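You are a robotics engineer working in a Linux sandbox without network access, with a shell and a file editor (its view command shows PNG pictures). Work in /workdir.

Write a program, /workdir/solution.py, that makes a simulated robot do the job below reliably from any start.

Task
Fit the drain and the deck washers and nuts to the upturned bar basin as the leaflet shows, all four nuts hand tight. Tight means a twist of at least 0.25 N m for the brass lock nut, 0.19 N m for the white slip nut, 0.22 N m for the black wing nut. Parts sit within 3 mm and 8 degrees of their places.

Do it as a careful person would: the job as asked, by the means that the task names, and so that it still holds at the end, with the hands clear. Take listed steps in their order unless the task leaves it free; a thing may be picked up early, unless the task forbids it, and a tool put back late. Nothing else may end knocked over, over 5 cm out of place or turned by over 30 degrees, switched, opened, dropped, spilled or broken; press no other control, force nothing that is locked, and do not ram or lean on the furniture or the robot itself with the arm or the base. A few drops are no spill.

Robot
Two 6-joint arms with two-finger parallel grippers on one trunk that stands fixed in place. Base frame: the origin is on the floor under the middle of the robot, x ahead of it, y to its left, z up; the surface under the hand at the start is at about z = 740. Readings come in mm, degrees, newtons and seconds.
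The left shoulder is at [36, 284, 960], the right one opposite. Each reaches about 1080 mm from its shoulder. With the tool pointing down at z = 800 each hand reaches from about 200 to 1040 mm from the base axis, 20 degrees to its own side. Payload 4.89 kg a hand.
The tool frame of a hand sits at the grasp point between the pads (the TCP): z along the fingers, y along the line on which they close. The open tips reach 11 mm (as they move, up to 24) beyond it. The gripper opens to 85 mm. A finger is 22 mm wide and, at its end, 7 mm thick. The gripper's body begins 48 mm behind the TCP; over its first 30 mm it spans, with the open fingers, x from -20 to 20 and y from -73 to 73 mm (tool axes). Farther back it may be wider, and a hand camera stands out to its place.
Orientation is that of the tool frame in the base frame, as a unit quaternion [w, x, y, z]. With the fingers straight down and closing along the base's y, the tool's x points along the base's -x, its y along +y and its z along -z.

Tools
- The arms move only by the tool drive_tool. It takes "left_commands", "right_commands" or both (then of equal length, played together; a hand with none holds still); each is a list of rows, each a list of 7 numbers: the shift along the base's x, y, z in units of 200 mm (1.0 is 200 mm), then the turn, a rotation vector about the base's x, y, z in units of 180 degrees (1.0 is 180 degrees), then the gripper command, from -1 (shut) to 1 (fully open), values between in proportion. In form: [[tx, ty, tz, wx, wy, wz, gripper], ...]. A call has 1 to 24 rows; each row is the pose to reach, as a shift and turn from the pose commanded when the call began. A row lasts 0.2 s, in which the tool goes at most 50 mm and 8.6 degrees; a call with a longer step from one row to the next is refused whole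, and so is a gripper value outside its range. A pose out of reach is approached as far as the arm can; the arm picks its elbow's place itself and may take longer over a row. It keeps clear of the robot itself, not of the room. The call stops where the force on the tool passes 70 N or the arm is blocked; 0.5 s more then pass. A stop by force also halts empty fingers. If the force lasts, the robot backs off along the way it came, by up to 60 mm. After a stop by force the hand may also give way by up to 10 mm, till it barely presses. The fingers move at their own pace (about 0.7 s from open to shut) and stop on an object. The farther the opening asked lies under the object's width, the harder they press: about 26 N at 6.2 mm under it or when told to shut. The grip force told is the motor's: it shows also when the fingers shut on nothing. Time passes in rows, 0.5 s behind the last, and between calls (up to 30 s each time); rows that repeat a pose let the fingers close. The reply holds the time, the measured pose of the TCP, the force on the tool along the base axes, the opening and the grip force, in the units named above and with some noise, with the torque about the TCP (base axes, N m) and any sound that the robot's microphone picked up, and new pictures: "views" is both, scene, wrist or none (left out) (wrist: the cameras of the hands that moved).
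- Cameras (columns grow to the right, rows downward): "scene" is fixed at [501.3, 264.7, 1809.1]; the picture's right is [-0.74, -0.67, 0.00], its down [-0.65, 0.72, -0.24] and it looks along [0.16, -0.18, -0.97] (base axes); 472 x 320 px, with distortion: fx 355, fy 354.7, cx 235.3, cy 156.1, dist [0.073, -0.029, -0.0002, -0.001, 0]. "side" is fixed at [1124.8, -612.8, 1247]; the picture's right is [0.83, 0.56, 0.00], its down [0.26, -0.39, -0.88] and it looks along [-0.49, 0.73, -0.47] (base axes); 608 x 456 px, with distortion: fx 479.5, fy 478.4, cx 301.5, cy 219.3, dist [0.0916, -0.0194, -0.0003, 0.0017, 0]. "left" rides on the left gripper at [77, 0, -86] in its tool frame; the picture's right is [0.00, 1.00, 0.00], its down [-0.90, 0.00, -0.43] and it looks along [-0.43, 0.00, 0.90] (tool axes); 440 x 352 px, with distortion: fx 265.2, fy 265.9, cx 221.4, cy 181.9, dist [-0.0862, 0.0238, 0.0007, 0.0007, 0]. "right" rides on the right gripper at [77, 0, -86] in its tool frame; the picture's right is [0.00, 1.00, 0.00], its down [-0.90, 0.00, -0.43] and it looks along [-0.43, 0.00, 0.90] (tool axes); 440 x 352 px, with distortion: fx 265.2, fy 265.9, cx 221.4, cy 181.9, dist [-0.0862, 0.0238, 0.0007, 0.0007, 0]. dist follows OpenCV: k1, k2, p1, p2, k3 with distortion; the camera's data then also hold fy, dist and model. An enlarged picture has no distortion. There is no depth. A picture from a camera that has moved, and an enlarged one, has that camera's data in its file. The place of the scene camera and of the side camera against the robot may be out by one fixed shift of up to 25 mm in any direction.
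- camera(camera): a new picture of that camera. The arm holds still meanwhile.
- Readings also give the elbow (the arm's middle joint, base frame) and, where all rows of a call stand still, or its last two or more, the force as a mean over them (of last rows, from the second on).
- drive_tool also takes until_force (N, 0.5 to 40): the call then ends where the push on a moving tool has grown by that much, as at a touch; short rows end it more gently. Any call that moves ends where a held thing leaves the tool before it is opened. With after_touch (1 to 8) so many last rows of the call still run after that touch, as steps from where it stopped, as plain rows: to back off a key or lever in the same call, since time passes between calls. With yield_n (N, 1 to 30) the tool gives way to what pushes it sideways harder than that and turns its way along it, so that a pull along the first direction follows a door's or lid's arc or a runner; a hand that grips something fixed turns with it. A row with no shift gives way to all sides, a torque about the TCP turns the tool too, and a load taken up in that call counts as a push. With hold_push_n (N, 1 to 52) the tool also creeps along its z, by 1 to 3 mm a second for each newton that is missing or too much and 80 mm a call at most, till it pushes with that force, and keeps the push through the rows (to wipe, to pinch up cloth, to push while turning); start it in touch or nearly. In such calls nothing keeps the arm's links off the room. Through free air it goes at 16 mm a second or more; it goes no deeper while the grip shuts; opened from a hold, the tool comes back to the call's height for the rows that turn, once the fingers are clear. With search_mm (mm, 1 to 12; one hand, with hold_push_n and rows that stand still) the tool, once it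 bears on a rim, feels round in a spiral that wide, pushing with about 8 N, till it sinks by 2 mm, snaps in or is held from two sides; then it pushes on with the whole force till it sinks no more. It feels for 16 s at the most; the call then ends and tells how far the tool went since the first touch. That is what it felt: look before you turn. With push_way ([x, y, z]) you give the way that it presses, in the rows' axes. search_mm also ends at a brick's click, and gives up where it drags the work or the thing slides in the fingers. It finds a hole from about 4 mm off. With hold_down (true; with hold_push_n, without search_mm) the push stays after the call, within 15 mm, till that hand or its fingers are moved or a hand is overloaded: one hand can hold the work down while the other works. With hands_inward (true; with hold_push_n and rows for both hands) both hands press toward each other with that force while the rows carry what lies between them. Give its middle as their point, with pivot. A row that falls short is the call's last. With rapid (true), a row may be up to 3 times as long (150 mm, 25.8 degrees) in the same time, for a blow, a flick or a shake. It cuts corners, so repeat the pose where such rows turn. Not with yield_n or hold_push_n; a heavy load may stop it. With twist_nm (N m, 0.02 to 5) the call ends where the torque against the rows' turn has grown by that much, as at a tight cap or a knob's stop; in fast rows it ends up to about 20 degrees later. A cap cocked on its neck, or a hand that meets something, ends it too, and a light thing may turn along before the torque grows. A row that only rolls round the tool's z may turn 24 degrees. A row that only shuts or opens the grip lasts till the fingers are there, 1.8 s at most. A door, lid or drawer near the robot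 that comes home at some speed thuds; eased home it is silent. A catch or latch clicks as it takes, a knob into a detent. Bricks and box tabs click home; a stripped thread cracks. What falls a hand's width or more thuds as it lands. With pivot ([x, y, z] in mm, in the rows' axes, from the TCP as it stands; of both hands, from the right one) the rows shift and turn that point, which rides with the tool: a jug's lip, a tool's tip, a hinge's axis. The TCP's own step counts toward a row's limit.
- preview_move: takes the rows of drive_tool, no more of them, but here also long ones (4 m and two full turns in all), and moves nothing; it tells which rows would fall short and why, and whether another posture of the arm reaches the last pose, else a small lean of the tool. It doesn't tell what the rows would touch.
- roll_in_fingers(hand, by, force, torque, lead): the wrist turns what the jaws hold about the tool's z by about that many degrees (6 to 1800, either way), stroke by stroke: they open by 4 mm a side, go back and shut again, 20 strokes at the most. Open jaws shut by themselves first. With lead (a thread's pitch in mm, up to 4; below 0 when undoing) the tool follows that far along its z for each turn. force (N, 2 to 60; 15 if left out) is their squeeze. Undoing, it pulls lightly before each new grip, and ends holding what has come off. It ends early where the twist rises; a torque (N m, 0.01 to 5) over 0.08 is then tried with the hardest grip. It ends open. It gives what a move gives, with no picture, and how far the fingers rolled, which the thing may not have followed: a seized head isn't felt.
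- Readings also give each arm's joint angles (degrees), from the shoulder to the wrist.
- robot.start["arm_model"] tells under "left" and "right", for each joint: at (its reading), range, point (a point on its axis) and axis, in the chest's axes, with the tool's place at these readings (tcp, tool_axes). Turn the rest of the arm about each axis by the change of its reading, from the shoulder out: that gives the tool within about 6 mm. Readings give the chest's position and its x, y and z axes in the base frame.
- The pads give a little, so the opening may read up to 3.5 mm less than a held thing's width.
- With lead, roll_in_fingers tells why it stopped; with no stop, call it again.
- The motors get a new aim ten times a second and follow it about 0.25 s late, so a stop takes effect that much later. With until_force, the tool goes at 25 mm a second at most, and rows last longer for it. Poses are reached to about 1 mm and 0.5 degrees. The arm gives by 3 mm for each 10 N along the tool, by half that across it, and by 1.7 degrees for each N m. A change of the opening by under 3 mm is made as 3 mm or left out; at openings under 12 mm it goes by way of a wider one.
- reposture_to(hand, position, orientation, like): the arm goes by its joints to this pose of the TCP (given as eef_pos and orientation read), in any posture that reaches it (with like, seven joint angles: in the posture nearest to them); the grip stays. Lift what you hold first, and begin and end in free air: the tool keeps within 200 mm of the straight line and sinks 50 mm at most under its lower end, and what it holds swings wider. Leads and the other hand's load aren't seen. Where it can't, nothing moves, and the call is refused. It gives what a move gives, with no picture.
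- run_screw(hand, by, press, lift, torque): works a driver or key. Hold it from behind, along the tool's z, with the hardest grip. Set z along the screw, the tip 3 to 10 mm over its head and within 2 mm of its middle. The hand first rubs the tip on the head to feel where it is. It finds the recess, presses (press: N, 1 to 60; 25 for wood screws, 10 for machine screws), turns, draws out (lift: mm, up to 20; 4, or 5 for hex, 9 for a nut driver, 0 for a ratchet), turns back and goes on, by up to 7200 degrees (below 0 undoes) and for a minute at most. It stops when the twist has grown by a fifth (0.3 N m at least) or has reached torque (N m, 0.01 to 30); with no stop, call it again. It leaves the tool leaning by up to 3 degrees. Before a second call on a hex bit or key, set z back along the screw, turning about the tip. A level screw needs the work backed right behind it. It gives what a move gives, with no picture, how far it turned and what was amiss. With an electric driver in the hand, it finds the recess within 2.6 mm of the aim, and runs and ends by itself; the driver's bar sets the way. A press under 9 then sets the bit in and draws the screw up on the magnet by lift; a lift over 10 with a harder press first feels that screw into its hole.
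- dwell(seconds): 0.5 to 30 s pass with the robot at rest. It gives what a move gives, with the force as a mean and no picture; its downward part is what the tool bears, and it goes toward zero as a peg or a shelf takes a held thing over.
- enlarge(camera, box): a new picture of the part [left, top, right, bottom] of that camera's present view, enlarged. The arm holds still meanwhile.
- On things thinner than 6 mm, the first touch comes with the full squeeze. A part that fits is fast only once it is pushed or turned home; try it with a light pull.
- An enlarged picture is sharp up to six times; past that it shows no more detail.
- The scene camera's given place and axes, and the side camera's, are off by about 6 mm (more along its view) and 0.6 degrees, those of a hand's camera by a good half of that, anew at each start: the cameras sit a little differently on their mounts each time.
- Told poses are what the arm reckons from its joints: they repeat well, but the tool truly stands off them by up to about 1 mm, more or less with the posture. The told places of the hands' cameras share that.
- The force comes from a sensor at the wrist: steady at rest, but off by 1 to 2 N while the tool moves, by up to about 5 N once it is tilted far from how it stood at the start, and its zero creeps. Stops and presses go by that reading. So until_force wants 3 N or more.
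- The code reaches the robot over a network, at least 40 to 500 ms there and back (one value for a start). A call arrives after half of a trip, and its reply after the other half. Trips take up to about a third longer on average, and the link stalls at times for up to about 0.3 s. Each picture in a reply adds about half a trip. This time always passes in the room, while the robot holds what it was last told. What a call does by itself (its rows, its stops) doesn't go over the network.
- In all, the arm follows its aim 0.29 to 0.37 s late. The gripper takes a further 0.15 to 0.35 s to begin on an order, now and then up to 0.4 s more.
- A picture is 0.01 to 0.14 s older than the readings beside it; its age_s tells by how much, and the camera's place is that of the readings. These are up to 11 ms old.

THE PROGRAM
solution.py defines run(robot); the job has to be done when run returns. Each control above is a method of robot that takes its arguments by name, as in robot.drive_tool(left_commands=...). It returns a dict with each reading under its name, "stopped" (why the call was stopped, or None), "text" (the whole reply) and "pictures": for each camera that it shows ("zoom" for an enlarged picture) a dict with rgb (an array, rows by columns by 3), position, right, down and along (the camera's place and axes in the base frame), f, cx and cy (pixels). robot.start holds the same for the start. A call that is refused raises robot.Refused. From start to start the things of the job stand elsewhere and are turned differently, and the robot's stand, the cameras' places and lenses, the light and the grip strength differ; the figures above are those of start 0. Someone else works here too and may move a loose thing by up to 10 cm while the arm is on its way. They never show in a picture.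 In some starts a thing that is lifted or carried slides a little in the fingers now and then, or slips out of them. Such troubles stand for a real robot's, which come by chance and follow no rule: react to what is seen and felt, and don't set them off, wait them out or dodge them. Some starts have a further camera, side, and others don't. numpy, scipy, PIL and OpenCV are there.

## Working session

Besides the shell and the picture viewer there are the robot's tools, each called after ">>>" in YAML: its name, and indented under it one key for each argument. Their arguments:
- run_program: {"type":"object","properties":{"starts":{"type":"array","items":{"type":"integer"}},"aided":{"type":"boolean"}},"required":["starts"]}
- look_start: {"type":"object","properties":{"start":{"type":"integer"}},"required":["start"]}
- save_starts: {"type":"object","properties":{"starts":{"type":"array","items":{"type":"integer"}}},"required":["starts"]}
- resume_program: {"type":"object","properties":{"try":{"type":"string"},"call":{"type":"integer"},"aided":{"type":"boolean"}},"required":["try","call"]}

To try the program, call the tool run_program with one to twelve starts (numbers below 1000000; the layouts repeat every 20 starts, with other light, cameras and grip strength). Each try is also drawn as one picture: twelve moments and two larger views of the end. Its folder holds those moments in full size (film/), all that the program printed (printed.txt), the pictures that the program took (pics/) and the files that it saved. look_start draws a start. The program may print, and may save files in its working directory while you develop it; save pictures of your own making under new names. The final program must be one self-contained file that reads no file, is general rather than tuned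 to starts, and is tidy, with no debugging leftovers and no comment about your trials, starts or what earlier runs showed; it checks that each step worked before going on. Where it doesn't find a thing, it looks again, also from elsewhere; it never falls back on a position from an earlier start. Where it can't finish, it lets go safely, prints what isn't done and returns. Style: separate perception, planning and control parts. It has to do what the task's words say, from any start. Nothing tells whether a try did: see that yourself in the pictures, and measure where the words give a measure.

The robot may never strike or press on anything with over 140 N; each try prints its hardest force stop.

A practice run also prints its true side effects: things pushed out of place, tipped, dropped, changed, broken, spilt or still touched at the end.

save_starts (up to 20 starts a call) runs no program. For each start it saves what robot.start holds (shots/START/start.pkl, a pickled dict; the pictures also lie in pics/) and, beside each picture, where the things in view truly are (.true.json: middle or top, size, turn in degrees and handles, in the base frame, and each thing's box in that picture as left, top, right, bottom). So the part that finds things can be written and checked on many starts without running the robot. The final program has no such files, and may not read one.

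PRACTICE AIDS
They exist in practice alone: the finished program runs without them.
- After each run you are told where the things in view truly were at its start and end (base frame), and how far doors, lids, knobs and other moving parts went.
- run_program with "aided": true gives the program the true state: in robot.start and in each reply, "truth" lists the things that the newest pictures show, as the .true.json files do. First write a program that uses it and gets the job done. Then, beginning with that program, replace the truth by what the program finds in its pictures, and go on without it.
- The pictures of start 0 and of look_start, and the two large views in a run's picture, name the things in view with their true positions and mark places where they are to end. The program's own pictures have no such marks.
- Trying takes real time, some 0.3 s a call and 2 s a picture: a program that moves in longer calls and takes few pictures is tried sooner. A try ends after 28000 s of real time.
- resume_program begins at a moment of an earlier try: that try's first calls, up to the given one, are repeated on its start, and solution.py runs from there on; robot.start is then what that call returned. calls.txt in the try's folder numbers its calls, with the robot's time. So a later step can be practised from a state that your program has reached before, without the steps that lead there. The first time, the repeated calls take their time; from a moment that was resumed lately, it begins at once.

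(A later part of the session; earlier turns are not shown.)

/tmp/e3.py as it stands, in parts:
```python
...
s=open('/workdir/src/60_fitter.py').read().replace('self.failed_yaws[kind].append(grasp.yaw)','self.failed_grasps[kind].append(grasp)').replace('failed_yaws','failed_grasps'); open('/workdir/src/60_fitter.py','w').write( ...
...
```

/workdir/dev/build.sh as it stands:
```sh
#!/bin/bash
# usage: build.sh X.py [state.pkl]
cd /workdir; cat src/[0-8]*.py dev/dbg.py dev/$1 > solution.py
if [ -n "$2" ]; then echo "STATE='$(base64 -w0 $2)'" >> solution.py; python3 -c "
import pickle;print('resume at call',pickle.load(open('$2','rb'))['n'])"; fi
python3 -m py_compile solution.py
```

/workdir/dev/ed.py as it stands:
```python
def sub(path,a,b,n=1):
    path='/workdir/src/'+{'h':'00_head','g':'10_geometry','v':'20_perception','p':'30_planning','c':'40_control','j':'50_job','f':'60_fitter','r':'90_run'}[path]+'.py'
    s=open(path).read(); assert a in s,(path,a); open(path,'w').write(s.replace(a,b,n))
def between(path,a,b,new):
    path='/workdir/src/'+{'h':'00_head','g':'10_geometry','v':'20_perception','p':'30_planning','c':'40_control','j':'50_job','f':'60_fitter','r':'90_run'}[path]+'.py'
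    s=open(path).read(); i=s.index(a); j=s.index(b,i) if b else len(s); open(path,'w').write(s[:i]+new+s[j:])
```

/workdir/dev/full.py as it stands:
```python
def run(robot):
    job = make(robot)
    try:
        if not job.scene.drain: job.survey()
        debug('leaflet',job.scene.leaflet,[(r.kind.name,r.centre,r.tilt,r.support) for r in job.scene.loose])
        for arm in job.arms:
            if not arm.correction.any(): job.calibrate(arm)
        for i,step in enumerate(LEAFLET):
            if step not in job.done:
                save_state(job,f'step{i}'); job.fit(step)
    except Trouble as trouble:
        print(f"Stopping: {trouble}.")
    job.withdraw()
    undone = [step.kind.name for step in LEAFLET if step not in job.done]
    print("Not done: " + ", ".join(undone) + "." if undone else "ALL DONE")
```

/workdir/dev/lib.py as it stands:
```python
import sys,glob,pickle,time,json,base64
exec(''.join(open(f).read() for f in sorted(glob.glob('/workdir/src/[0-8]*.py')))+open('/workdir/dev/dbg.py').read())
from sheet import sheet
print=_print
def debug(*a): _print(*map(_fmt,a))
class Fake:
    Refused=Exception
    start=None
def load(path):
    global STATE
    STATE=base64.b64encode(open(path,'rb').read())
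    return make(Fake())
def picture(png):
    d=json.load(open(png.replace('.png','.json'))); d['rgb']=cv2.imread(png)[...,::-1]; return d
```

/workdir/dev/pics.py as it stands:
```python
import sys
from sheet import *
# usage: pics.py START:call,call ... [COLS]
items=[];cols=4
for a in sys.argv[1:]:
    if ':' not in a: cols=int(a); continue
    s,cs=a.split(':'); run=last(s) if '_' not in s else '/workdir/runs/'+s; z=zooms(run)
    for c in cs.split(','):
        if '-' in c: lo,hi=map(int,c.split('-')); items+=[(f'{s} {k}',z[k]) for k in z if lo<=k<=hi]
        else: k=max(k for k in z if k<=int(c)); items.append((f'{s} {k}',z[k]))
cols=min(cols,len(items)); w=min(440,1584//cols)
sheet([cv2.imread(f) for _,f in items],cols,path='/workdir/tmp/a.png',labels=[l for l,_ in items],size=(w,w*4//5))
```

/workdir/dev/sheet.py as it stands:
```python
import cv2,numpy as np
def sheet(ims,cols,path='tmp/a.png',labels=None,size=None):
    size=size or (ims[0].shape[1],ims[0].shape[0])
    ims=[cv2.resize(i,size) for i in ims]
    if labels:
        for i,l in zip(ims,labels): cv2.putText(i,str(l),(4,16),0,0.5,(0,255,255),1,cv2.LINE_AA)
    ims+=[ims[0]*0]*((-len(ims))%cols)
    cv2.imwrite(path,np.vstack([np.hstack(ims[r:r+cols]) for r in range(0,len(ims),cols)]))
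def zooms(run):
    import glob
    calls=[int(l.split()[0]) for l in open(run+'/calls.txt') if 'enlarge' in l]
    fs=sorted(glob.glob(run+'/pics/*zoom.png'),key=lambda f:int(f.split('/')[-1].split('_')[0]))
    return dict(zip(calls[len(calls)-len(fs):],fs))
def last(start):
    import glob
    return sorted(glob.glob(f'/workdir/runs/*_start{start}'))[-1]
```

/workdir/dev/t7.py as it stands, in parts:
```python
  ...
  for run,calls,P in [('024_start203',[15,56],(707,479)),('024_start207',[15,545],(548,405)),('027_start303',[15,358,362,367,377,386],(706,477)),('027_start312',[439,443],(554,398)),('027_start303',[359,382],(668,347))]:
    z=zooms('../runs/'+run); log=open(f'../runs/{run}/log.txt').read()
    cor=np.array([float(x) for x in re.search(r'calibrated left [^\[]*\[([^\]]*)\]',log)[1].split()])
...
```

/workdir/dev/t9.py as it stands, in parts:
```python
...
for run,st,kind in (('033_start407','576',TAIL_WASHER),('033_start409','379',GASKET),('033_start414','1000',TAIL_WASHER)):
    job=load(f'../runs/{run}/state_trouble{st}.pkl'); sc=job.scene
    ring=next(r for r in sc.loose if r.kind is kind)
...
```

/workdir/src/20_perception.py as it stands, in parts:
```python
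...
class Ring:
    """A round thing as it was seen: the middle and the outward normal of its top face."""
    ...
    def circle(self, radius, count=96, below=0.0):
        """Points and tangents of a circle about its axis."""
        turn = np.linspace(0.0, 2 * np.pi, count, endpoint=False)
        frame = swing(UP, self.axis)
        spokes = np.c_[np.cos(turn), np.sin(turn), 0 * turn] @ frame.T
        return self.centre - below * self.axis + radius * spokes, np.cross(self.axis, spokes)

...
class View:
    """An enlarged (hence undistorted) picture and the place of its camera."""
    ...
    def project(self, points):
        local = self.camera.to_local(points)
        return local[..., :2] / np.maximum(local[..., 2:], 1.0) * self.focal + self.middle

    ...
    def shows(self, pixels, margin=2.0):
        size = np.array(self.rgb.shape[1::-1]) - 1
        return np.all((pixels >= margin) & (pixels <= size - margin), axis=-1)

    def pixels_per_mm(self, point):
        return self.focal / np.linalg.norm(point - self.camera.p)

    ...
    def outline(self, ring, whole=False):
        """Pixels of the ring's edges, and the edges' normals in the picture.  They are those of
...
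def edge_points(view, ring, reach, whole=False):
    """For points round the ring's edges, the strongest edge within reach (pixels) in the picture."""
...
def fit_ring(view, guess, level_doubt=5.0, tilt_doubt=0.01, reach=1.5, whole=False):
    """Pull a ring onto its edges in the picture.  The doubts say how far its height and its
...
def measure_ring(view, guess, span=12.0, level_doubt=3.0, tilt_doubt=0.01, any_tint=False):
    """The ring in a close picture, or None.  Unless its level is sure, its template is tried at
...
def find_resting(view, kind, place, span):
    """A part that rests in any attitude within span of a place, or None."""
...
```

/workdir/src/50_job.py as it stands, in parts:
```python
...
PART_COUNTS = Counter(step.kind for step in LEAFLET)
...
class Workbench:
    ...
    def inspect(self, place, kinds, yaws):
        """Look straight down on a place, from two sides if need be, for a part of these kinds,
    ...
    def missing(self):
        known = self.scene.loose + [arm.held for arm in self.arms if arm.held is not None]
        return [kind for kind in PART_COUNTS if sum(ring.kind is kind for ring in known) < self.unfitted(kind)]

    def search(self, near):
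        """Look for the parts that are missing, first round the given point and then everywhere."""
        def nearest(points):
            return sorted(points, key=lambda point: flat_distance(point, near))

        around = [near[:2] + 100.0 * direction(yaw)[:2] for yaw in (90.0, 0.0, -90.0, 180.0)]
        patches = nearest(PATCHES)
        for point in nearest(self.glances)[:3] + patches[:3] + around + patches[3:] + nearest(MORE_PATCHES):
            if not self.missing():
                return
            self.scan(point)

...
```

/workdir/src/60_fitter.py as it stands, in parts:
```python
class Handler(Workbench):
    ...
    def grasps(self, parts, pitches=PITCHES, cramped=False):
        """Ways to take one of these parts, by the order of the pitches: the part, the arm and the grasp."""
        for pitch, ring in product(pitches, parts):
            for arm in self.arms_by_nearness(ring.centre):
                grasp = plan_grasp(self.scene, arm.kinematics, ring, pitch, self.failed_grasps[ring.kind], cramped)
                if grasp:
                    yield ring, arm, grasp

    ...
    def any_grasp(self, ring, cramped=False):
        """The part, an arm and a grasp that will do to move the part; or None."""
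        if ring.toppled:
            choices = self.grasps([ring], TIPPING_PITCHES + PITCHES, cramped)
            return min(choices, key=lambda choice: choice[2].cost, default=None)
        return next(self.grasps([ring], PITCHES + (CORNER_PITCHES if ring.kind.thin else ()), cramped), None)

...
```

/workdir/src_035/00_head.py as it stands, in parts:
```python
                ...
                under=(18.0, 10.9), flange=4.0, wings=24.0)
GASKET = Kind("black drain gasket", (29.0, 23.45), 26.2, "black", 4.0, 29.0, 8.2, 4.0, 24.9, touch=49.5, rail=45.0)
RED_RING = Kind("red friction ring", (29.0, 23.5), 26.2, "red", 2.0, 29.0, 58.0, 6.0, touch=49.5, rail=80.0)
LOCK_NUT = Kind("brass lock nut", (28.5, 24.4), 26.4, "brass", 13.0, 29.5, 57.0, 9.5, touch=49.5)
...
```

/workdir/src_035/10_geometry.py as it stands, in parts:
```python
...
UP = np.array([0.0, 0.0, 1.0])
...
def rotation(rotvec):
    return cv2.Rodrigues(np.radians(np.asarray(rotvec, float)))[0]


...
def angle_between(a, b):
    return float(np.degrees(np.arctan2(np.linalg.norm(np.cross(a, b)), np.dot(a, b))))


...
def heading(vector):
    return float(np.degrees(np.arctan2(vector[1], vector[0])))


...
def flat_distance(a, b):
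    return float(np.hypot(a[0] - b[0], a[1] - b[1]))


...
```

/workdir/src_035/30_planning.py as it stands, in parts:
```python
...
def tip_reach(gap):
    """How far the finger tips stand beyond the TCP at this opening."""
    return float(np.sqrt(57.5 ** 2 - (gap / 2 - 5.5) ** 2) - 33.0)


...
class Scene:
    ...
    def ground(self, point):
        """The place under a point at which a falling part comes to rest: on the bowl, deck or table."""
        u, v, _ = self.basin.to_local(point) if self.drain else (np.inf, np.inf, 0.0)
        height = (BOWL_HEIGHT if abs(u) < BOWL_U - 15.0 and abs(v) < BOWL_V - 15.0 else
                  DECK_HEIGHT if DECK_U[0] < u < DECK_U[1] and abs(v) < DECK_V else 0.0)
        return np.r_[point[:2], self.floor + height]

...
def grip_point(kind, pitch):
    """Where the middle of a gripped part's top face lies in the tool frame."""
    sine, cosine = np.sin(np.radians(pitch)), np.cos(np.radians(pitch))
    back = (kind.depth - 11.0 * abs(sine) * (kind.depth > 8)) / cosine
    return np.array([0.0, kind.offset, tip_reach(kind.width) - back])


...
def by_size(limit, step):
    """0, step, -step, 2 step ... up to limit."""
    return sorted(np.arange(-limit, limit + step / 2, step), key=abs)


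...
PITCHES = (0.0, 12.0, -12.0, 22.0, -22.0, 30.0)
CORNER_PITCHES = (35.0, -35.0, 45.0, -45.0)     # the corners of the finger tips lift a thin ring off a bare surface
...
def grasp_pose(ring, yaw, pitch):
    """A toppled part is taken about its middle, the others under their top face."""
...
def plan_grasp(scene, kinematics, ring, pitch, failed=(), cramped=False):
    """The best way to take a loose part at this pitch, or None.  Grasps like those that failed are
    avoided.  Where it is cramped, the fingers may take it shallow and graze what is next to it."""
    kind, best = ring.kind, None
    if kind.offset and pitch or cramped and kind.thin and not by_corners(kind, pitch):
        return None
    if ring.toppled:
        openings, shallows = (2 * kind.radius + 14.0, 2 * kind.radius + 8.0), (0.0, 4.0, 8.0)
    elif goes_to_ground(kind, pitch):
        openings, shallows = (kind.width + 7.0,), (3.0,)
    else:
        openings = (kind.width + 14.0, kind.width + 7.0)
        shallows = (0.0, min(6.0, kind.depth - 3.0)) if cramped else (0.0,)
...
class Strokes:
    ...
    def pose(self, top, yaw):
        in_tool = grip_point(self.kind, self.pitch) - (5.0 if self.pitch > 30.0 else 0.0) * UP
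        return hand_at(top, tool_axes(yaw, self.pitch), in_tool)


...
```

```bash
cd /workdir/dev; cat > t10.py <<'EOF'
from lib import *
j=load('/workdir/runs/037_start413/state_trouble423.pkl')
a=j.arms[0]; print(a.gap,a.asked_gap,a.pose.p,a.lost_at,a.force,a.pose.yaw, j.scene.drain.centre)
j=load('/workdir/runs/037_start413/state_step4.pkl')
print([(r.kind.name,r.centre,r.tilt,r.support) for r in j.scene.loose])
EOF
python3 t10.py; grep -h "held.*gap [0-9]\.[0-9]*$" ../runs/03[3-7]*/log.txt | awk '{print $NF}' | sort -n | uniq -c; python3 pics.py 037_start413:14,15,34,35,394,395,397 4; cat t3.py | head -40
```

```text
0.0 0.1999999999999993 [741.6  69.7 969.6] [741.6  94.2 948.2] [-0.3  0.1  1.3] -0.09990465641300261 [696.5  95.4 901. ]
[('red friction ring', array([712.4, 361.4, 754. ]), 0.0, 0.90625), ('white tailpiece washer', array([751.6, 541.2, 752. ]), 0.0, 0.9375), ('brass lock nut', array([527.5, 495. , 753. ]), 0.0, 0.8854166666666666), ('chrome tailpiece', array([ 629.6, -230.1,  840. ]), 0.0, 0.9479166666666666), ('black drain gasket', array([602.6, 360.3, 750.5]), 3.8000528233171846, 0.7447916666666666), ('white slip nut', array([ 802.2, -163.3,  757. ]), 0.0, 0.9583333333333334)]
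      2 7.00
      3 7.40
     12 7.50
     12 7.60
      7 7.70
      2 7.80
from lib import *
from sheet import *
import re
W,T,S,TW=WING_NUT,TAILPIECE,SLIP_NUT,TAIL_WASHER
CASES=[(303,[107,111],W,(908,338,757),95,-87),(303,[137,141,153,158,173,177],W,(903.5,335.5,757),95,-89),(305,[100,104,114],W,(900,125,757),95,0),
(307,[97,101],W,(720,334,760),80,-75),(307,[121],W,(621,510,757),95,180),(307,[146,151],W,(651,447,757),95,-39),(307,[168,173],W,(653,449,757),95,-40),
(309,[105,109],W,(939,430,756),95,117),(309,[146,150],W,(868,454,757),95,-175),(310,[130,134],W,(626,380,757),95,-177),(310,[150,154],W,(732,447,757),95,165),
(312,[97,105,131,197,205,210],W,(646,-40,765),42,180),(314,[129,133],W,(886,-287,757),95,78),(316,[114,119],W,(647,386,757),95,-164),(316,[186],W,(720,369,758),0,None),
(303,[225,230],T,(727,-304,760),91,11),(307,[195,200],T,(887,-279,760),91,-17),(307,[257,261],T,(712,-289,760),91,-63),(309,[206,210,214,218],T,(947,-165,760),91,-5),
(310,[362,436],T,(667,-183,773),90,173),(310,[493,497],T,(694,-348,760),91,-35),(312,[307,312],T,(572,-152,760),91,117),(312,[352,357],T,(546,-148,760),91,153),
(314,[231,235],T,(825,-445,760),91,78),(314,[259],T,(770,-395,790),180,None),(314,[314,318],T,(746,-489,760),91,-105),(316,[262,267],T,(714,-309,760),91,17),
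(305,[267,271,314,330,334,348,352,403,407],T,None,0,None),(303,[128,130],W,None,0,None),(307,[141],W,None,0,None),(312,[99,107],W,None,0,None),
(314,[478,504],S,(770,-468,748),180,None),(309,[296,309],TW,(518,297,746),180,None)]
def views(start):
    run=f'../runs/027_start{start}'; log=open(run+'/log.txt').read(); z=zooms(run)
    num=lambda s:np.array([float(x) for x in s.split()])
    cor={m[1]:num(m[2]) for m in re.finditer(r'calibrated (\w+) [^\[]*\[([^\]]*)\]',log)}
    places={int(m[1]):num(m[2]) for m in re.finditer(r'\[(\d+) \d+s\] inspect \[([^\]]*)\]',log)}
    def get(k):
        p=picture(z[k]); pl=places[k]; side='left' if pl[1]>0 else 'right'
        return View(p,cor[side]),pl
    return get
def draw(v,r):
    im=np.ascontiguousarray(np.uint8(v.rgb[...,::-1]))
    if r is not None:
        for p in v.outline(r,True)[0]: cv2.circle(im,tuple(np.rint(p).astype(int)),1,(0,255,0),-1)
    return im
def main(find,only=None):
    ims,labs=[],[]; good=[]; debug0=debug
    for start,calls,kind,P,tilt,head in CASES:
        if only and kind not in only: continue
        get=views(start)
        for k in calls:
            v,pl=get(k); t=time.time(); r=find(v,kind,pl); t=time.time()-t
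            ok=(r is None) if P is None else r is not None and flat_distance(r.middle,P)<6 and abs(r.tilt-tilt)<9 and (head is None or abs(wrap(heading(r.axis)-head))<8)
            if ok and r is not None: good.append(f'{r.support:.2f}')
            if not ok:
                print(start,k,kind.name,P,tilt,head,'->',r and (r.middle,round(r.tilt),round(heading(r.axis)),round(r.support,2)),round(t,1)); ims.append(draw(v,r)); labs.append(f'{start} {k}')
    print(*good,round(t,1))
    if ims: sheet(ims[:20],5,path='../tmp/a.png',labels=labs,size=(316,252))
```

View /workdir/tmp/a.png

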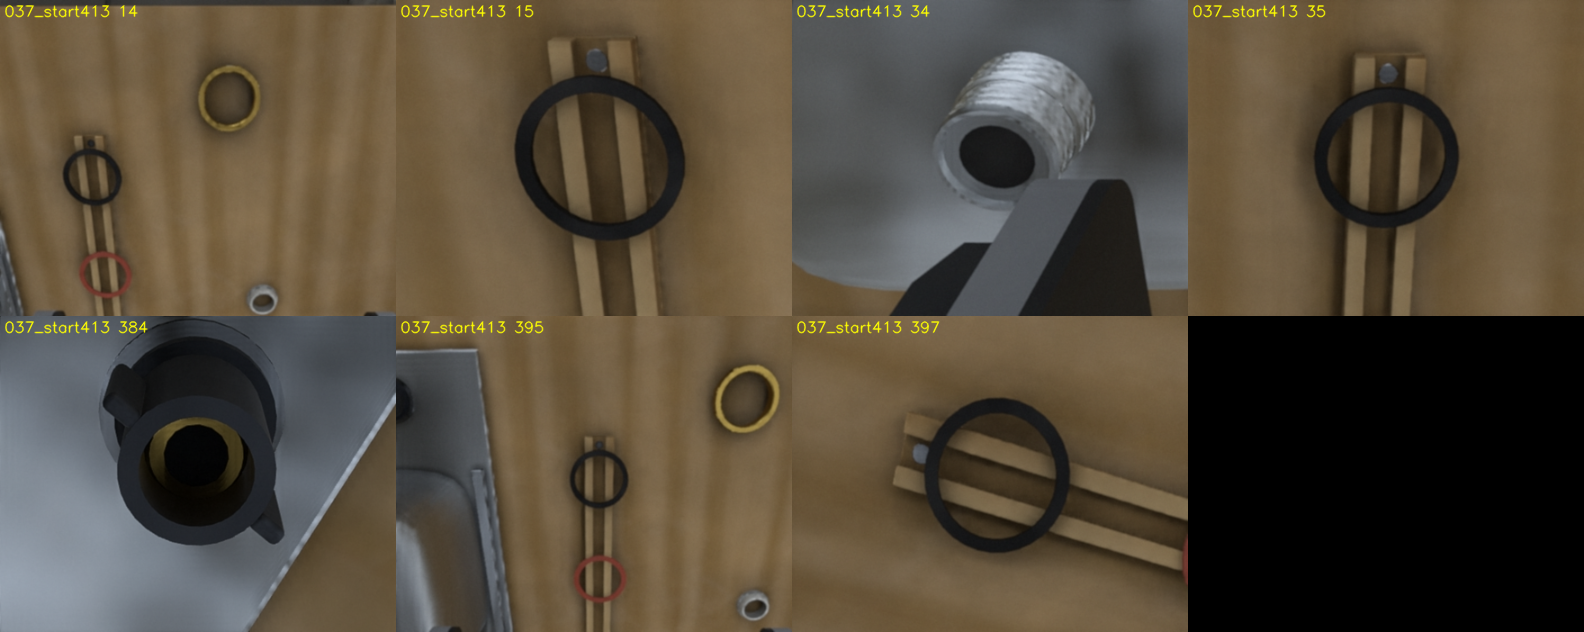

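```bash
cd /workdir/dev; grep -H "hover black drain gasket" ../runs/0{2[4-9],3}*/log.txt | sed 's/.*runs.//; s/.log.txt//; s/hover black drain gasket//' | cut -c1-170 | tail -60; grep -n "gasket" ../runs/037_start413/log.txt | head -3 >/dev/null; grep calibrated ../runs/037_start413/log.txt
```

```text
024_start200:[410 790s]  left 0.00 0.00 [599.5 360.2 756. ] ([600.  360.1 755.8], 2.06, 0.72)
024_start203:[421 827s]  left 0.00 0.00 [601.4 358.7 756. ] ([601.1 359.8 755.8], 1.57, 0.83)
024_start207:[373 740s]  left 0.00 0.00 [598.9 410.3 756. ] ([600.3 410.  755.3], 0.69, 0.94)
024_start208:[403 799s]  left 0.00 0.00 [636.8 408.9 756. ] ([637.5 409.9 756.1], 1.53, 0.83)
024_start211:[390 781s]  left 0.00 0.00 [649.9 309.7 756. ] ([650.4 309.4 756. ], 0.82, 0.94)
024_start213:[354 680s]  left 0.00 0.00 [600.4 359.8 756. ] ([600.5 359.8 755.4], 1.31, 0.84)
024_start214:[402 833s]  right 0.00 0.00 [646.6 207.4 756. ] ([646.3 207.4 755.3], 0.95, 0.95)
024_start216:[413 751s]  left 0.00 0.00 [650.1 310.9 756. ] ([650.1 310.6 756.3], 1.39, 0.87)
024_start218:[441 1032s]  left 0.00 0.00 [649.  361.9 756. ] ([649.5 361.3 756.2], 0.98, 0.95)
024_start219:[386 708s]  left 0.00 0.00 [650.2 359.7 756. ] ([650.3 359.8 755.7], 1.11, 0.90)
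033_start400:[418 848s]  left 0.00 0.00 3.00 [600.3 360.  756. ] ([600.7 359.9 755.1], 1.37, 0.81)
033_start401:[375 818s]  left 0.00 0.00 3.00 [599.8 359.5 756. ] ([600.1 359.8 755.8], 1.24, 0.85)
033_start403:[381 798s]  left 0.00 0.00 3.00 [600.6 360.2 756. ] ([600.3 359.8 755.5], 1.30, 0.89)
033_start405:[438 945s]  left 0.00 0.00 3.00 [640.7 214.4 756. ] ([640.8 214.3 755.7], 1.71, 0.75)
033_start407:[399 779s]  left 0.00 0.00 3.00 [599.7 409.8 756. ] ([600.2 410.6 755.3], 1.26, 0.85)
033_start410:[400 841s]  left 0.00 0.00 3.00 [599.9 309.  756. ] ([600.3 309.7 755.1], 0.90, 0.94)
033_start412:[413 839s]  left 0.00 0.00 3.00 [600.4 410.9 756. ] ([601.  410.8 755.5], 0.82, 0.91)
033_start414:[445 1014s]  right 0.00 0.00 3.00 [647.5 207.4 756. ] ([647.7 207.4 755. ], 1.24, 0.89)
033_start415:[419 830s]  left 0.00 0.00 3.00 [590.9 361.5 756. ] ([591.5 361.6 755.6], 1.50, 0.77)
033_start417:[353 789s]  left 0.00 0.00 3.00 [600.2 310.6 756. ] ([600.8 311.2 755.5], 1.50, 0.80)
033_start419:[394 845s]  left 0.00 0.00 3.00 [650.1 360.6 756. ] ([650.2 360.8 755.2], 1.73, 0.71)
034_start408:[274 601s]  left 0.00 0.00 3.00 [636.6 409.5 756. ] ([636.5 409.7 755.9], 1.36, 0.83)
035_start404:[399 861s]  left 0.00 0.00 3.00 [645.3 307.5 756. ] ([645.  307.5 756. ], 1.68, 0.82)
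035_start406:[454 866s]  left 0.00 0.00 3.00 [599.5 210.8 756. ] ([599.8 210.5 756.1], 1.20, 0.90)
037_start411:[393 762s]  left 0.00 0.00 3.00 [649.6 311.  756. ] ([650.  310.3 755.9], 1.45, 0.90)
037_start411:[447 873s]  left 0.00 0.00 3.00 [559.8 129.2 744. ] ([559.9 128.8 744.1], 1.21, 0.94)
037_start413:[416 789s]  left -20.00 0.00 3.00 [601.  357.4 756. ] ([601.3 357.1 755.4], 1.90, 0.67)
037_start416:[413 839s]  left 0.00 0.00 3.00 [649.6 310.5 756. ] ([650.5 310.6 755.4], 1.49, 0.82)
037_start418:[389 860s]  left 0.00 0.00 3.00 [648.4 360.8 756. ] ([648.5 360.6 756. ], 1.52, 0.82)
[55 84s] calibrated left drain [-5.5  0.1  3.2  0.5  0.4 -0.1] [696.   95.6 901.2] 0.25
[76 122s] calibrated right black wing nut [-0.3 -0.7 -2.6 -0.3  0.1  0.3] [ 731.7 -251.7  775.9] 0.28
```

```bash
cd /workdir/dev; cat > t11.py <<'EOF'
from lib import *
from sheet import *
import re
ims=[];labs=[]
for run in ['037_start413','033_start419','024_start200','024_start207','033_start410','033_start405']:
    log=open(f'../runs/{run}/log.txt').read(); z=zooms(f'../runs/{run}')
    num=lambda s:np.array([float(x) for x in s.split()])
    cor={m[1]:num(m[2]) for m in re.finditer(r'calibrated (\w+) [^\[]*\[([^\]]*)\]',log)}
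    m=re.search(r'\[(\d+) \d+s\] hover black drain gasket (\w+) [^\[]*\[[^\]]*\] \(\[([^\]]*)\]',log)
    v=View(picture(z[int(m[1])]),cor[m[2]]); r=Ring(GASKET,np.r_[num(m[3])[:2],756.0])
    r=fit_ring(v,r,0.01,0.01)
    e=edge_points(v,r,8.0); px,n=v.outline(r); miss=((e[0]-px)*n).sum(1)/v.pixels_per_mm(r.centre)
    out=np.sign(((px-v.project(r.centre))*n).sum(1))
    print(run,r.support); print(' outer',(miss*out)[:96:6].round(1)); print(' inner',(miss*out)[96::6].round(1))
    im=np.ascontiguousarray(np.uint8(np.sqrt(v.rgb[...,::-1]/255)*255))
    for p in px: cv2.circle(im,tuple(np.rint(p).astype(int)),1,(0,255,0),-1)
    ims.append(im); labs.append(run)
sheet(ims,3,path='../tmp/a.png',labels=labs,size=(528,422))
EOF
python3 t11.py
```

```text
037_start413 0.6510416666666666
 outer [-0.  -0.1 -0.  -0.   0.   0.   0.1  0.1  0.  -0.1 -0.1 -0.2 -0.2 -0.2 -0.2  0. ]
 inner [0.3 0.3 0.3 0.5 0.5 0.4 0.5 0.5 0.4 0.4 0.4 0.3 0.3 0.2 0.3 0.8]
033_start419 0.6614583333333334
 outer [-0.  -0.1 -0.  -0.   0.   0.   0.   0.   0.  -0.  -0.  -0.  -0.2 -0.1 -0.1  0.4]
 inner [0.3 0.4 0.4 0.5 0.4 0.4 0.4 0.4 0.4 0.4 0.1 0.3 0.2 0.2 0.3 0.3]
024_start200 0.4947916666666667
 outer [0.1 0.1 0.1 0.1 0.1 0.  0.1 0.1 0.1 0.1 0.1 0.1 0.1 0.1 0.1 0.5]
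 inner [0.5 0.5 0.5 0.5 0.5 0.5 0.4 0.4 0.4 0.4 0.6 0.4 0.4 0.4 0.4 0.4]
024_start207 0.9375
 outer [-0.1 -0.1 -0.1 -0.1 -0.1 -0.1 -0.1 -0.  -0.1 -0.1 -0.  -0.1 -0.  -0.1 -0.1 -1.4]
 inner [0.1 0.  0.1 0.1 0.2 0.2 0.2 0.2 0.2 0.1 0.2 0.2 0.  0.1 0.  0.1]
033_start410 0.953125
 outer [-0.1 -0.1 -0.1 -0.1 -0.1 -0.1 -0.  -0.   0.   0.  -0.  -0.  -0.1 -0.1 -0.1 -0.6]
 inner [0.1 0.1 0.1 0.1 0.2 0.1 0.2 0.3 0.2 0.3 0.1 0.2 0.1 0.1 0.1 0.1]
033_start405 0.6302083333333334
 outer [ 0.1  0.   0.1  0.   0.1  0.   0.   0.   0.1  0.1  0.1 -0.  -0.  -0.   0.   0.3]
 inner [0.3 0.3 0.4 0.4 0.4 0.4 0.4 0.4 0.3 0.3 0.3 0.4 0.4 0.3 0.4 0.3]
```

View /workdir/tmp/a.png

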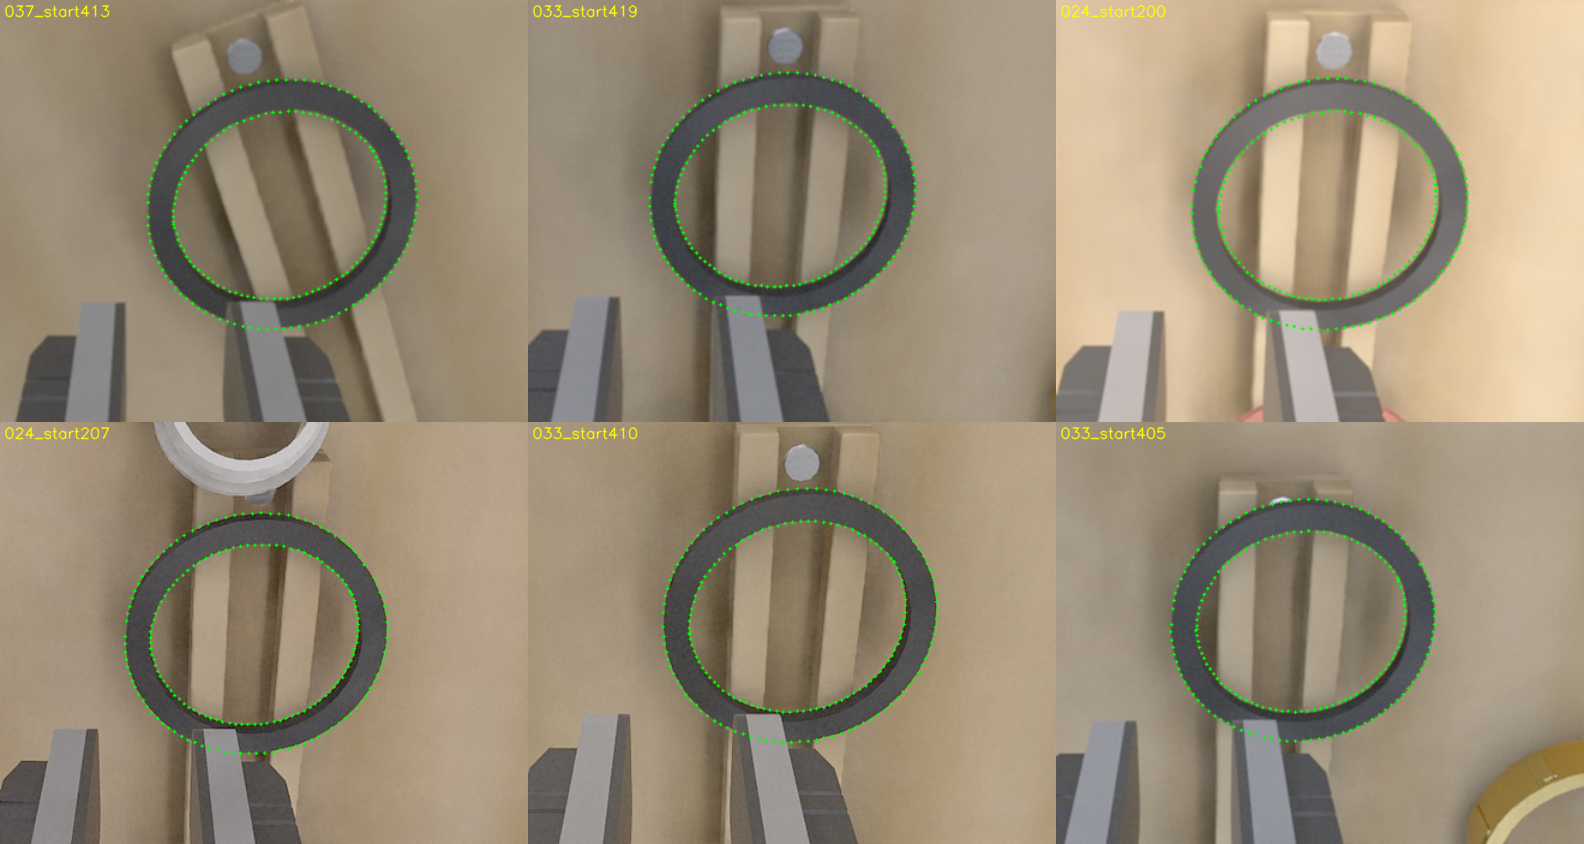

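```bash
cd /workdir/dev; cat > t12.py <<'EOF'
from lib import *
from sheet import *
import re,os
from collections import defaultdict
res=defaultdict(list)
kinds={k.name:k for k in PART_COUNTS}
for run in sorted(glob.glob('../runs/024_*')+glob.glob('../runs/03[3-7]_*')):
    log=open(run+'/log.txt').read(); z=zooms(run)
    num=lambda s:np.array([float(x) for x in s.split()])
    cor={m[1]:num(m[2]) for m in re.finditer(r'calibrated (\w+) [^\[]*\[([^\]]*)\]',log)}
    for m in re.finditer(r'\[(\d+) \d+s\] hover ([a-z ]+) (left|right) [^\[]*\[([^\]]*)\] \(\[([^\]]*)\], ([\d.]+)',log):
        k=kinds[m[2]]
        if float(m[6])>3 or m[3] not in cor or int(m[1]) not in z or abs(num(m[4])[2]-740-k.lying_height)>0.1: continue
        v=View(picture(z[int(m[1])]),cor[m[3]]); r=Ring(k,np.r_[num(m[5])[:2],740+k.lying_height])
        r=fit_ring(v,r,0.01,0.01)
        e=edge_points(v,r,0.9*v.pixels_per_mm(r.centre)); px,n=v.outline(r); miss=((e[0]-px)*n).sum(1)/v.pixels_per_mm(r.centre)
        d=miss*np.sign(((px-v.project(r.centre))*n).sum(1))
        res[k.name].append((np.median(d[:96][e[2][:96]]),np.median(d[96:][e[2][96:]]),int(run[-3:])%20,r.support))
for k,x in res.items():
    x=np.array(x); print(k,len(x),'outer %.2f sd %.2f  inner %.2f sd %.2f'%(x[:,0].mean(),x[:,0].std(),x[:,1].mean(),x[:,1].std()),'support min %.2f'%x[:,3].min())
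print(sorted((int(l),round(float(i-o),2)) for o,i,l,s in res[GASKET.name]))
EOF
python3 t12.py; cat t7.py | head -50
```

```text
steel deck washer 62 outer 0.04 sd 0.06  inner 0.01 sd 0.03 support min 0.91
black wing nut 63 outer -0.02 sd 0.04  inner -0.02 sd 0.04 support min 0.92
black drain gasket 28 outer -0.04 sd 0.06  inner 0.26 sd 0.08 support min 0.49
red friction ring 26 outer 0.03 sd 0.08  inner 0.13 sd 0.06 support min 0.70
brass lock nut 24 outer 0.03 sd 0.09  inner 0.04 sd 0.06 support min 0.64
white tailpiece washer 20 outer 0.04 sd 0.05  inner 0.01 sd 0.04 support min 0.92
chrome tailpiece 20 outer -0.05 sd 0.05  inner 0.01 sd 0.05 support min 0.95
white slip nut 18 outer 0.00 sd 0.07  inner 0.03 sd 0.04 support min 0.92
[(0, 0.34), (0, 0.38), (1, 0.29), (3, 0.29), (3, 0.32), (4, 0.3), (5, 0.36), (6, 0.25), (7, 0.24), (7, 0.27), (8, 0.3), (8, 0.3), (10, 0.24), (11, 0.21), (11, 0.28), (12, 0.25), (13, 0.29), (13, 0.4), (14, 0.21), (14, 0.33), (15, 0.36), (16, 0.27), (16, 0.32), (17, 0.33), (18, 0.2), (18, 0.3), (19, 0.25), (19, 0.41)]
from t3 import *
import lib,sys
lib.debug=lambda *a:None
if len(sys.argv)>1: main(lambda v,kind,pl: find_resting(v,kind,pl+2*UP,35.))
else:
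  for run,calls,P in [('024_start203',[15,56],(707,479)),('024_start207',[15,545],(548,405)),('027_start303',[15,358,362,367,377,386],(706,477)),('027_start312',[439,443],(554,398)),('027_start303',[359,382],(668,347))]:
    z=zooms('../runs/'+run); log=open(f'../runs/{run}/log.txt').read()
    cor=np.array([float(x) for x in re.search(r'calibrated left [^\[]*\[([^\]]*)\]',log)[1].split()])
    for k in calls:
        v=View(picture(z[k]),cor); r=find_resting(v,TW if P[0]!=668 else T,np.array([P[0]+4,P[1]-3,744.]),18.)
        print(run,k,r and (r.middle,round(r.tilt),round(heading(r.axis)),round(r.support,2)))
```

```bash
cd /workdir/dev; python3 - <<'EOF'
from ed import *
sub('h','(29.0, 23.45), 26.2','(28.95, 23.7), 26.2')
sub('h','(29.0, 23.5), 26.2','(29.0, 23.6), 26.2')
EOF
cat > t13.py <<'EOF'
from lib import *
from sheet import *
import re,lib
lib.debug=lambda *a:None
# every confirm / inspect picture of the gasket and the red ring before they were touched
kinds={k.name:k for k in PART_COUNTS}
rows=[]
for run in sorted(glob.glob('../runs/03[3-7]_*')):
    log=open(run+'/log.txt').read(); z=zooms(run)
    num=lambda s:np.array([float(x) for x in s.split()])
    cor={m[1]:num(m[2]) for m in re.finditer(r'calibrated (\w+) [^\[]*\[([^\]]*)\]',log)}
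    if len(cor)<2: continue
    for name in ('black drain gasket','red friction ring'):
        h=re.search(r'\[(\d+) \d+s\] hover '+name+r' (left|right) [^\[]*\[([^\]]*)\] \(\[([^\]]*)\]',log)
        if not h: continue
        P=num(h[4]); k=kinds[name]
        for m in re.finditer(r'\[(\d+) \d+s\] (confirm \(\(|resting )'+name,log):
            n=int(m[1])
            if n>int(h[1]) or n not in z or (run,n,name) in [r[:3] for r in rows]: continue
            p=picture(z[n]); side='left' if '_left' in z[n] or P[1]>0 else 'right'
            v=View(p,cor[side])
            if not v.shows(v.project(P),50): continue
            a=measure_ring(v,Ring(k,np.r_[P[:2],740+k.lying_height]),10.,4.,15.)
            b=find_resting(v,k,np.r_[P[:2],744.],18.)
            f=lambda r:r and (round(r.centre[2]-740-k.lying_height,1),round(r.tilt),round(r.support,2))
            rows.append((run,n,name,f(a),f(b))); print(run[8:],n,name[:5],f(a),f(b))
EOF
python3 t13.py | sed 's/np.float64//g'
```

```text
033_start400 17 black ((-1.4), 0, 0.98) ((-1.6), 0, 0.98)
033_start400 19 red f ((-1.1), 0, 0.86) ((-1.1), 0, 0.86)
033_start401 16 black ((-0.8), 0, 0.98) ((-1.1), 0, 0.98)
033_start401 6 red f ((-0.9), 0, 0.9) ((-1.0), 0, 0.91)
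033_start403 15 black ((-1.2), 0, 0.98) ((-1.5), 0, 0.99)
033_start403 4 red f ((-0.0), 0, 0.91) ((-0.3), 0, 0.91)
033_start405 5 black ((-0.5), 0, 0.99) ((-0.7), 0, 0.99)
033_start405 7 red f ((-0.3), 0, 0.85) ((-1.4), 1, 0.88)
033_start407 13 black ((-0.9), 0, 0.98) ((-1.2), 0, 0.98)
033_start407 16 red f ((-0.3), 0, 0.85) ((-0.6), 0, 0.85)
033_start410 5 black ((-0.9), 0, 0.99) ((-1.1), 0, 0.99)
033_start410 6 red f ((-0.7), 0, 0.93) ((-1.0), 0, 0.93)
033_start412 14 black ((-0.9), 0, 0.94) ((-1.4), 0, 0.95)
033_start412 11 red f ((-0.9), 0, 0.89) ((-0.5), 1, 0.9)
033_start414 5 black ((-0.2), 0, 0.99) ((-0.5), 0, 0.99)
033_start414 9 red f ((0.7), 2, 0.9) ((0.9), 3, 0.91)
033_start415 14 black ((-1.0), 0, 0.99) ((-1.4), 1, 0.99)
033_start415 35 black ((-0.8), 0, 0.97) ((-1.6), 1, 0.98)
033_start415 16 red f ((0.0), 0, 0.84) ((-0.5), 0, 0.85)
033_start417 5 black ((-0.1), 0, 0.99) ((-0.5), 0, 0.99)
033_start417 14 black ((-0.1), 0, 0.99) ((-0.5), 0, 0.99)
033_start417 37 black ((-1.4), 0, 0.96) ((-2.7), 1, 0.97)
033_start417 6 red f ((0.1), 0, 0.92) ((-0.1), 0, 0.92)
033_start419 15 black ((-1.3), 0, 0.98) ((-1.5), 0, 0.99)
033_start419 5 red f ((-0.1), 1, 0.61) ((-0.2), 1, 0.62)
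034_start408 14 black ((-0.3), 0, 0.98) ((-0.5), 0, 0.98)
035_start404 4 black ((-0.1), 0, 0.99) ((-0.5), 0, 0.99)
035_start404 5 red f ((0.7), 0, 0.92) ((0.6), 0, 0.92)
035_start406 5 black ((-0.2), 0, 0.98) ((-0.5), 0, 0.98)
035_start406 6 red f ((0.0), 0, 0.87) ((-0.5), 0, 0.87)
037_start411 6 black ((-0.1), 0, 0.98) ((-0.4), 0, 0.98)
037_start411 7 red f ((0.3), 0, 0.92) ((0.2), 0, 0.92)
037_start413 15 black ((-1.4), 1, 0.97) ((-1.8), 1, 0.97)
037_start413 35 black ((-1.8), 1, 0.96) ((-2.3), 1, 0.96)
037_start413 397 black ((-1.0), 1, 0.95) ((-1.0), 2, 0.96)
037_start413 410 black ((-1.6), 1, 0.98) ((-1.9), 1, 0.98)
037_start416 4 black ((-1.0), 0, 0.97) ((-1.2), 0, 0.97)
037_start416 9 red f ((0.2), 1, 0.83) ((-0.4), 0, 0.83)
037_start418 15 black ((-0.4), 0, 1.0) ((-0.7), 0, 1.0)
037_start418 11 red f ((0.4), 0, 0.85) ((0.1), 0, 0.88)
```

```bash
cd /workdir/dev; awk '/\[493 /{f=1} f' ../runs/037_start411/log.txt | head -24 | cut -c1-220; python3 pics.py 037_start411:494-530 5
```

```text
[493 961s] PRINT Trying again: test slip.
[493 961s] STATE trouble493
[495 971s] round post (([-0.7 -0.8 -2.1], 0.61, False))
[497 974s] round post (([-0.7 -0.7 -2.4], 0.53, False))
[499 977s] round post (([-0.4 -0.8 -2.2], 0.69, False))
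[499 977s] on post None
[503 982s] resting white slip nut ([898.1  85.  900.4], 77.89, -93.32, 0.19)
[503 982s] resting chrome tailpiece ([897.9  71.8 927.4], 13.85, -9.19, 0.06)
[503 982s] confirm ((white slip nut, 0.50), (chrome tailpiece, 0.43)) ()
[512 997s] resting chrome tailpiece ([658.9 151.4 793.5], 23.93, -179.92, 0.39)
[512 997s] confirm ((chrome tailpiece, 0.48)) ()
[518 1012s] inspect [ 736.3 -179.3  740. ] right
[518 1012s] resting red friction ring None
[520 1014s] inspect [ 736.3 -179.3  740. ] right
[520 1014s] resting red friction ring None
[526 1023s] resting chrome tailpiece ([859.2  86.8 921.1], 37.80, 163.31, 0.30)
[526 1023s] confirm ((chrome tailpiece, 0.47)) ()
[529 1028s] resting chrome tailpiece ([864.9  85.6 905.6], 79.28, 3.76, 0.17)
[529 1028s] resting white slip nut ([861.5  89.8 876.6], 177.13, 10.52, 0.46)
[529 1028s] confirm ((chrome tailpiece, 0.56), (white slip nut, 0.52)) ()
[532 1034s] resting chrome tailpiece ([673.2 147.1 804.9], 10.90, -92.84, 0.27)
[532 1034s] confirm ((chrome tailpiece, 0.57)) ()
[533 1034s] resting chrome tailpiece ([683.4  15.2 806.9], 13.37, 93.69, 0.34)
[533 1034s] confirm ((chrome tailpiece, 0.53)) ()
```

View /workdir/tmp/a.png

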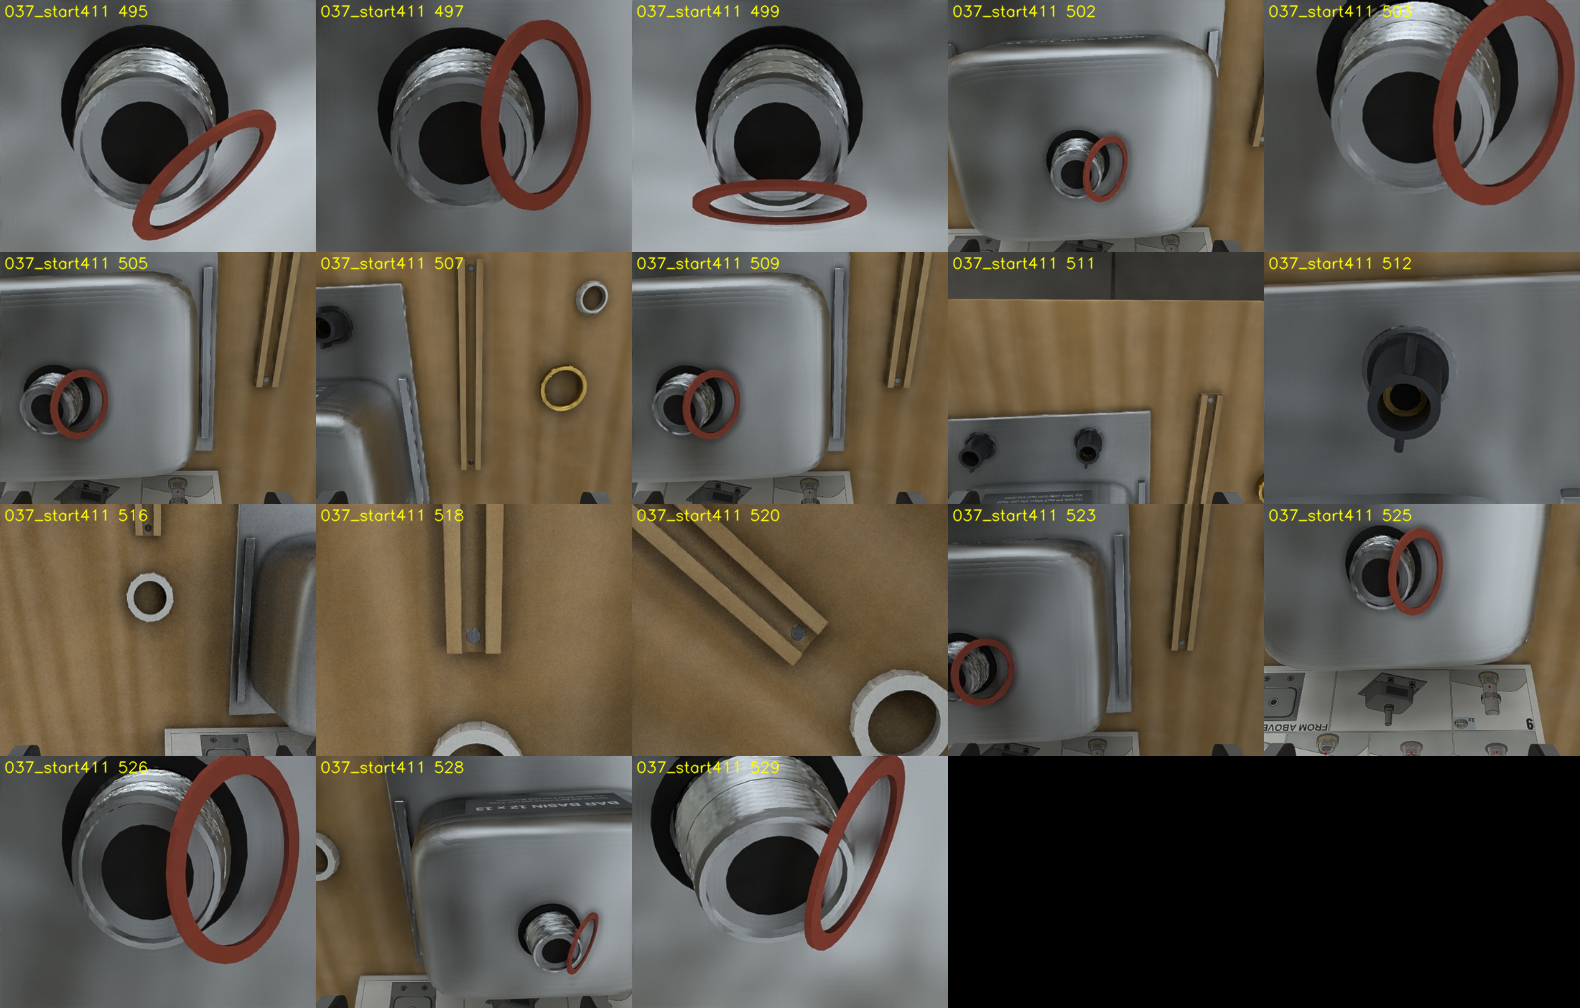

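```bash
cd /workdir/dev; python3 - <<'EOF'
from ed import *
sub('j','''        """Look for the parts that are missing, first round the given point and then everywhere."""
        def nearest(points):
            return sorted(points, key=lambda point: flat_distance(point, near))

''','''        """Look for the parts that are missing, first round the given point and then everywhere.
        One that fell near a post may lean against that."""
        def nearest(points):
            return sorted(points, key=lambda point: flat_distance(point, near))

        for post in [self.scene.drain] + self.scene.shanks:
            if self.missing() and flat_distance(post.centre, near) < 100.0:
                self.inspect(self.scene.ground(post.centre), self.missing(), by_size(150.0, 50.0))
''')
sub('p','''    return np.array([0.0, kind.offset, tip_reach(kind.width) - back])''','''    return np.array([8.0 * sine if kind.offset else 0.0, kind.offset, tip_reach(kind.width) - back])''')
sub('p','if kind.offset and pitch or cramped','if kind.offset and pitch and ring.level or cramped')
sub('f','''        return next(self.grasps([ring], PITCHES + (CORNER_PITCHES if ring.kind.thin else ()), cramped), None)''',
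'''        steep = CORNER_PITCHES if ring.kind.thin or ring.kind.offset else ()
        return next(self.grasps([ring], PITCHES + steep, cramped), None)''')
EOF
cat > t14.py <<'EOF'
from lib import *
j=load('/workdir/runs/037_start413/state_trouble439.pkl')
r=[r for r in j.scene.loose if r.kind is GASKET][0]; print(r.centre,r.tilt,heading(r.axis))
for h in range(0,360,30):
    d=j.scene.drain.centre; R=rotation(h*UP); q=Ring(GASKET,d+R@(r.centre-d),R@r.axis); j.scene.loose.remove(r); j.scene.loose.append(q)
    c=j.any_grasp(q); 
    print(round(heading(q.axis)),c and (c[1].side,c[2], round(angle_between(grasp_pose(q,c[2].yaw,c[2].pitch).R[:,2],-UP))))
    j.scene.loose.remove(q); j.scene.loose.append(r)
EOF
python3 t14.py | sed 's/np.float64//g'; ./build.sh full.py ../runs/037_start413/state_trouble423.pkl
```

```text
[722.3  84.9 890.8] 50.048956179949265 -21.969373149932686
-22 ('right', Grasp(yaw=(0.0), pitch=30.0, opening=15.2, shallow=3.0, cost=(2.301349232370665)), 24)
8 ('left', Grasp(yaw=(10.0), pitch=30.0, opening=15.2, shallow=3.0, cost=(4.291895566332275)), 20)
38 ('left', Grasp(yaw=(50.0), pitch=12.0, opening=15.2, shallow=3.0, cost=(4.806106164083464)), 38)
68 ('left', Grasp(yaw=(90.0), pitch=0.0, opening=15.2, shallow=3.0, cost=(4.579929743969615)), 50)
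98 ('left', Grasp(yaw=(-100.0), pitch=0.0, opening=15.2, shallow=3.0, cost=(4.51668499897585)), 50)
128 ('left', Grasp(yaw=(-70.0), pitch=0.0, opening=15.2, shallow=3.0, cost=(4.0166849989757365)), 50)
158 ('left', Grasp(yaw=(-40.0), pitch=0.0, opening=15.2, shallow=3.0, cost=(3.5166849989758076)), 50)
-172 ('left', Grasp(yaw=(-10.0), pitch=0.0, opening=15.2, shallow=3.0, cost=(3.0166849989759745)), 50)
-142 ('left', Grasp(yaw=(20.0), pitch=0.0, opening=15.2, shallow=3.0, cost=(3.1833516656425234)), 50)
-112 ('left', Grasp(yaw=(50.0), pitch=0.0, opening=15.2, shallow=3.0, cost=(3.6833516656424914)), 50)
-82 ('right', Grasp(yaw=(-60.0), pitch=0.0, opening=15.2, shallow=3.0, cost=(4.079929743969615)), 50)
-52 ('right', Grasp(yaw=(-30.0), pitch=0.0, opening=15.2, shallow=3.0, cost=(3.5799297439696147)), 50)base64: ../runs/037_start413/state_trouble423.pkl: No such file or directory
Traceback (most recent call last):
  File "<string>", line 2, in <module>
    import pickle;print('resume at call',pickle.load(open('../runs/037_start413/state_trouble423.pkl','rb'))['n'])
                                                     ~~~~^^^^^^^^^^^^^^^^^^^^^^^^^^^^^^^^^^^^^^^^^^^^^^^^^^
FileNotFoundError: [Errno 2] No such file or directory: '../runs/037_start413/state_trouble423.pkl'
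```

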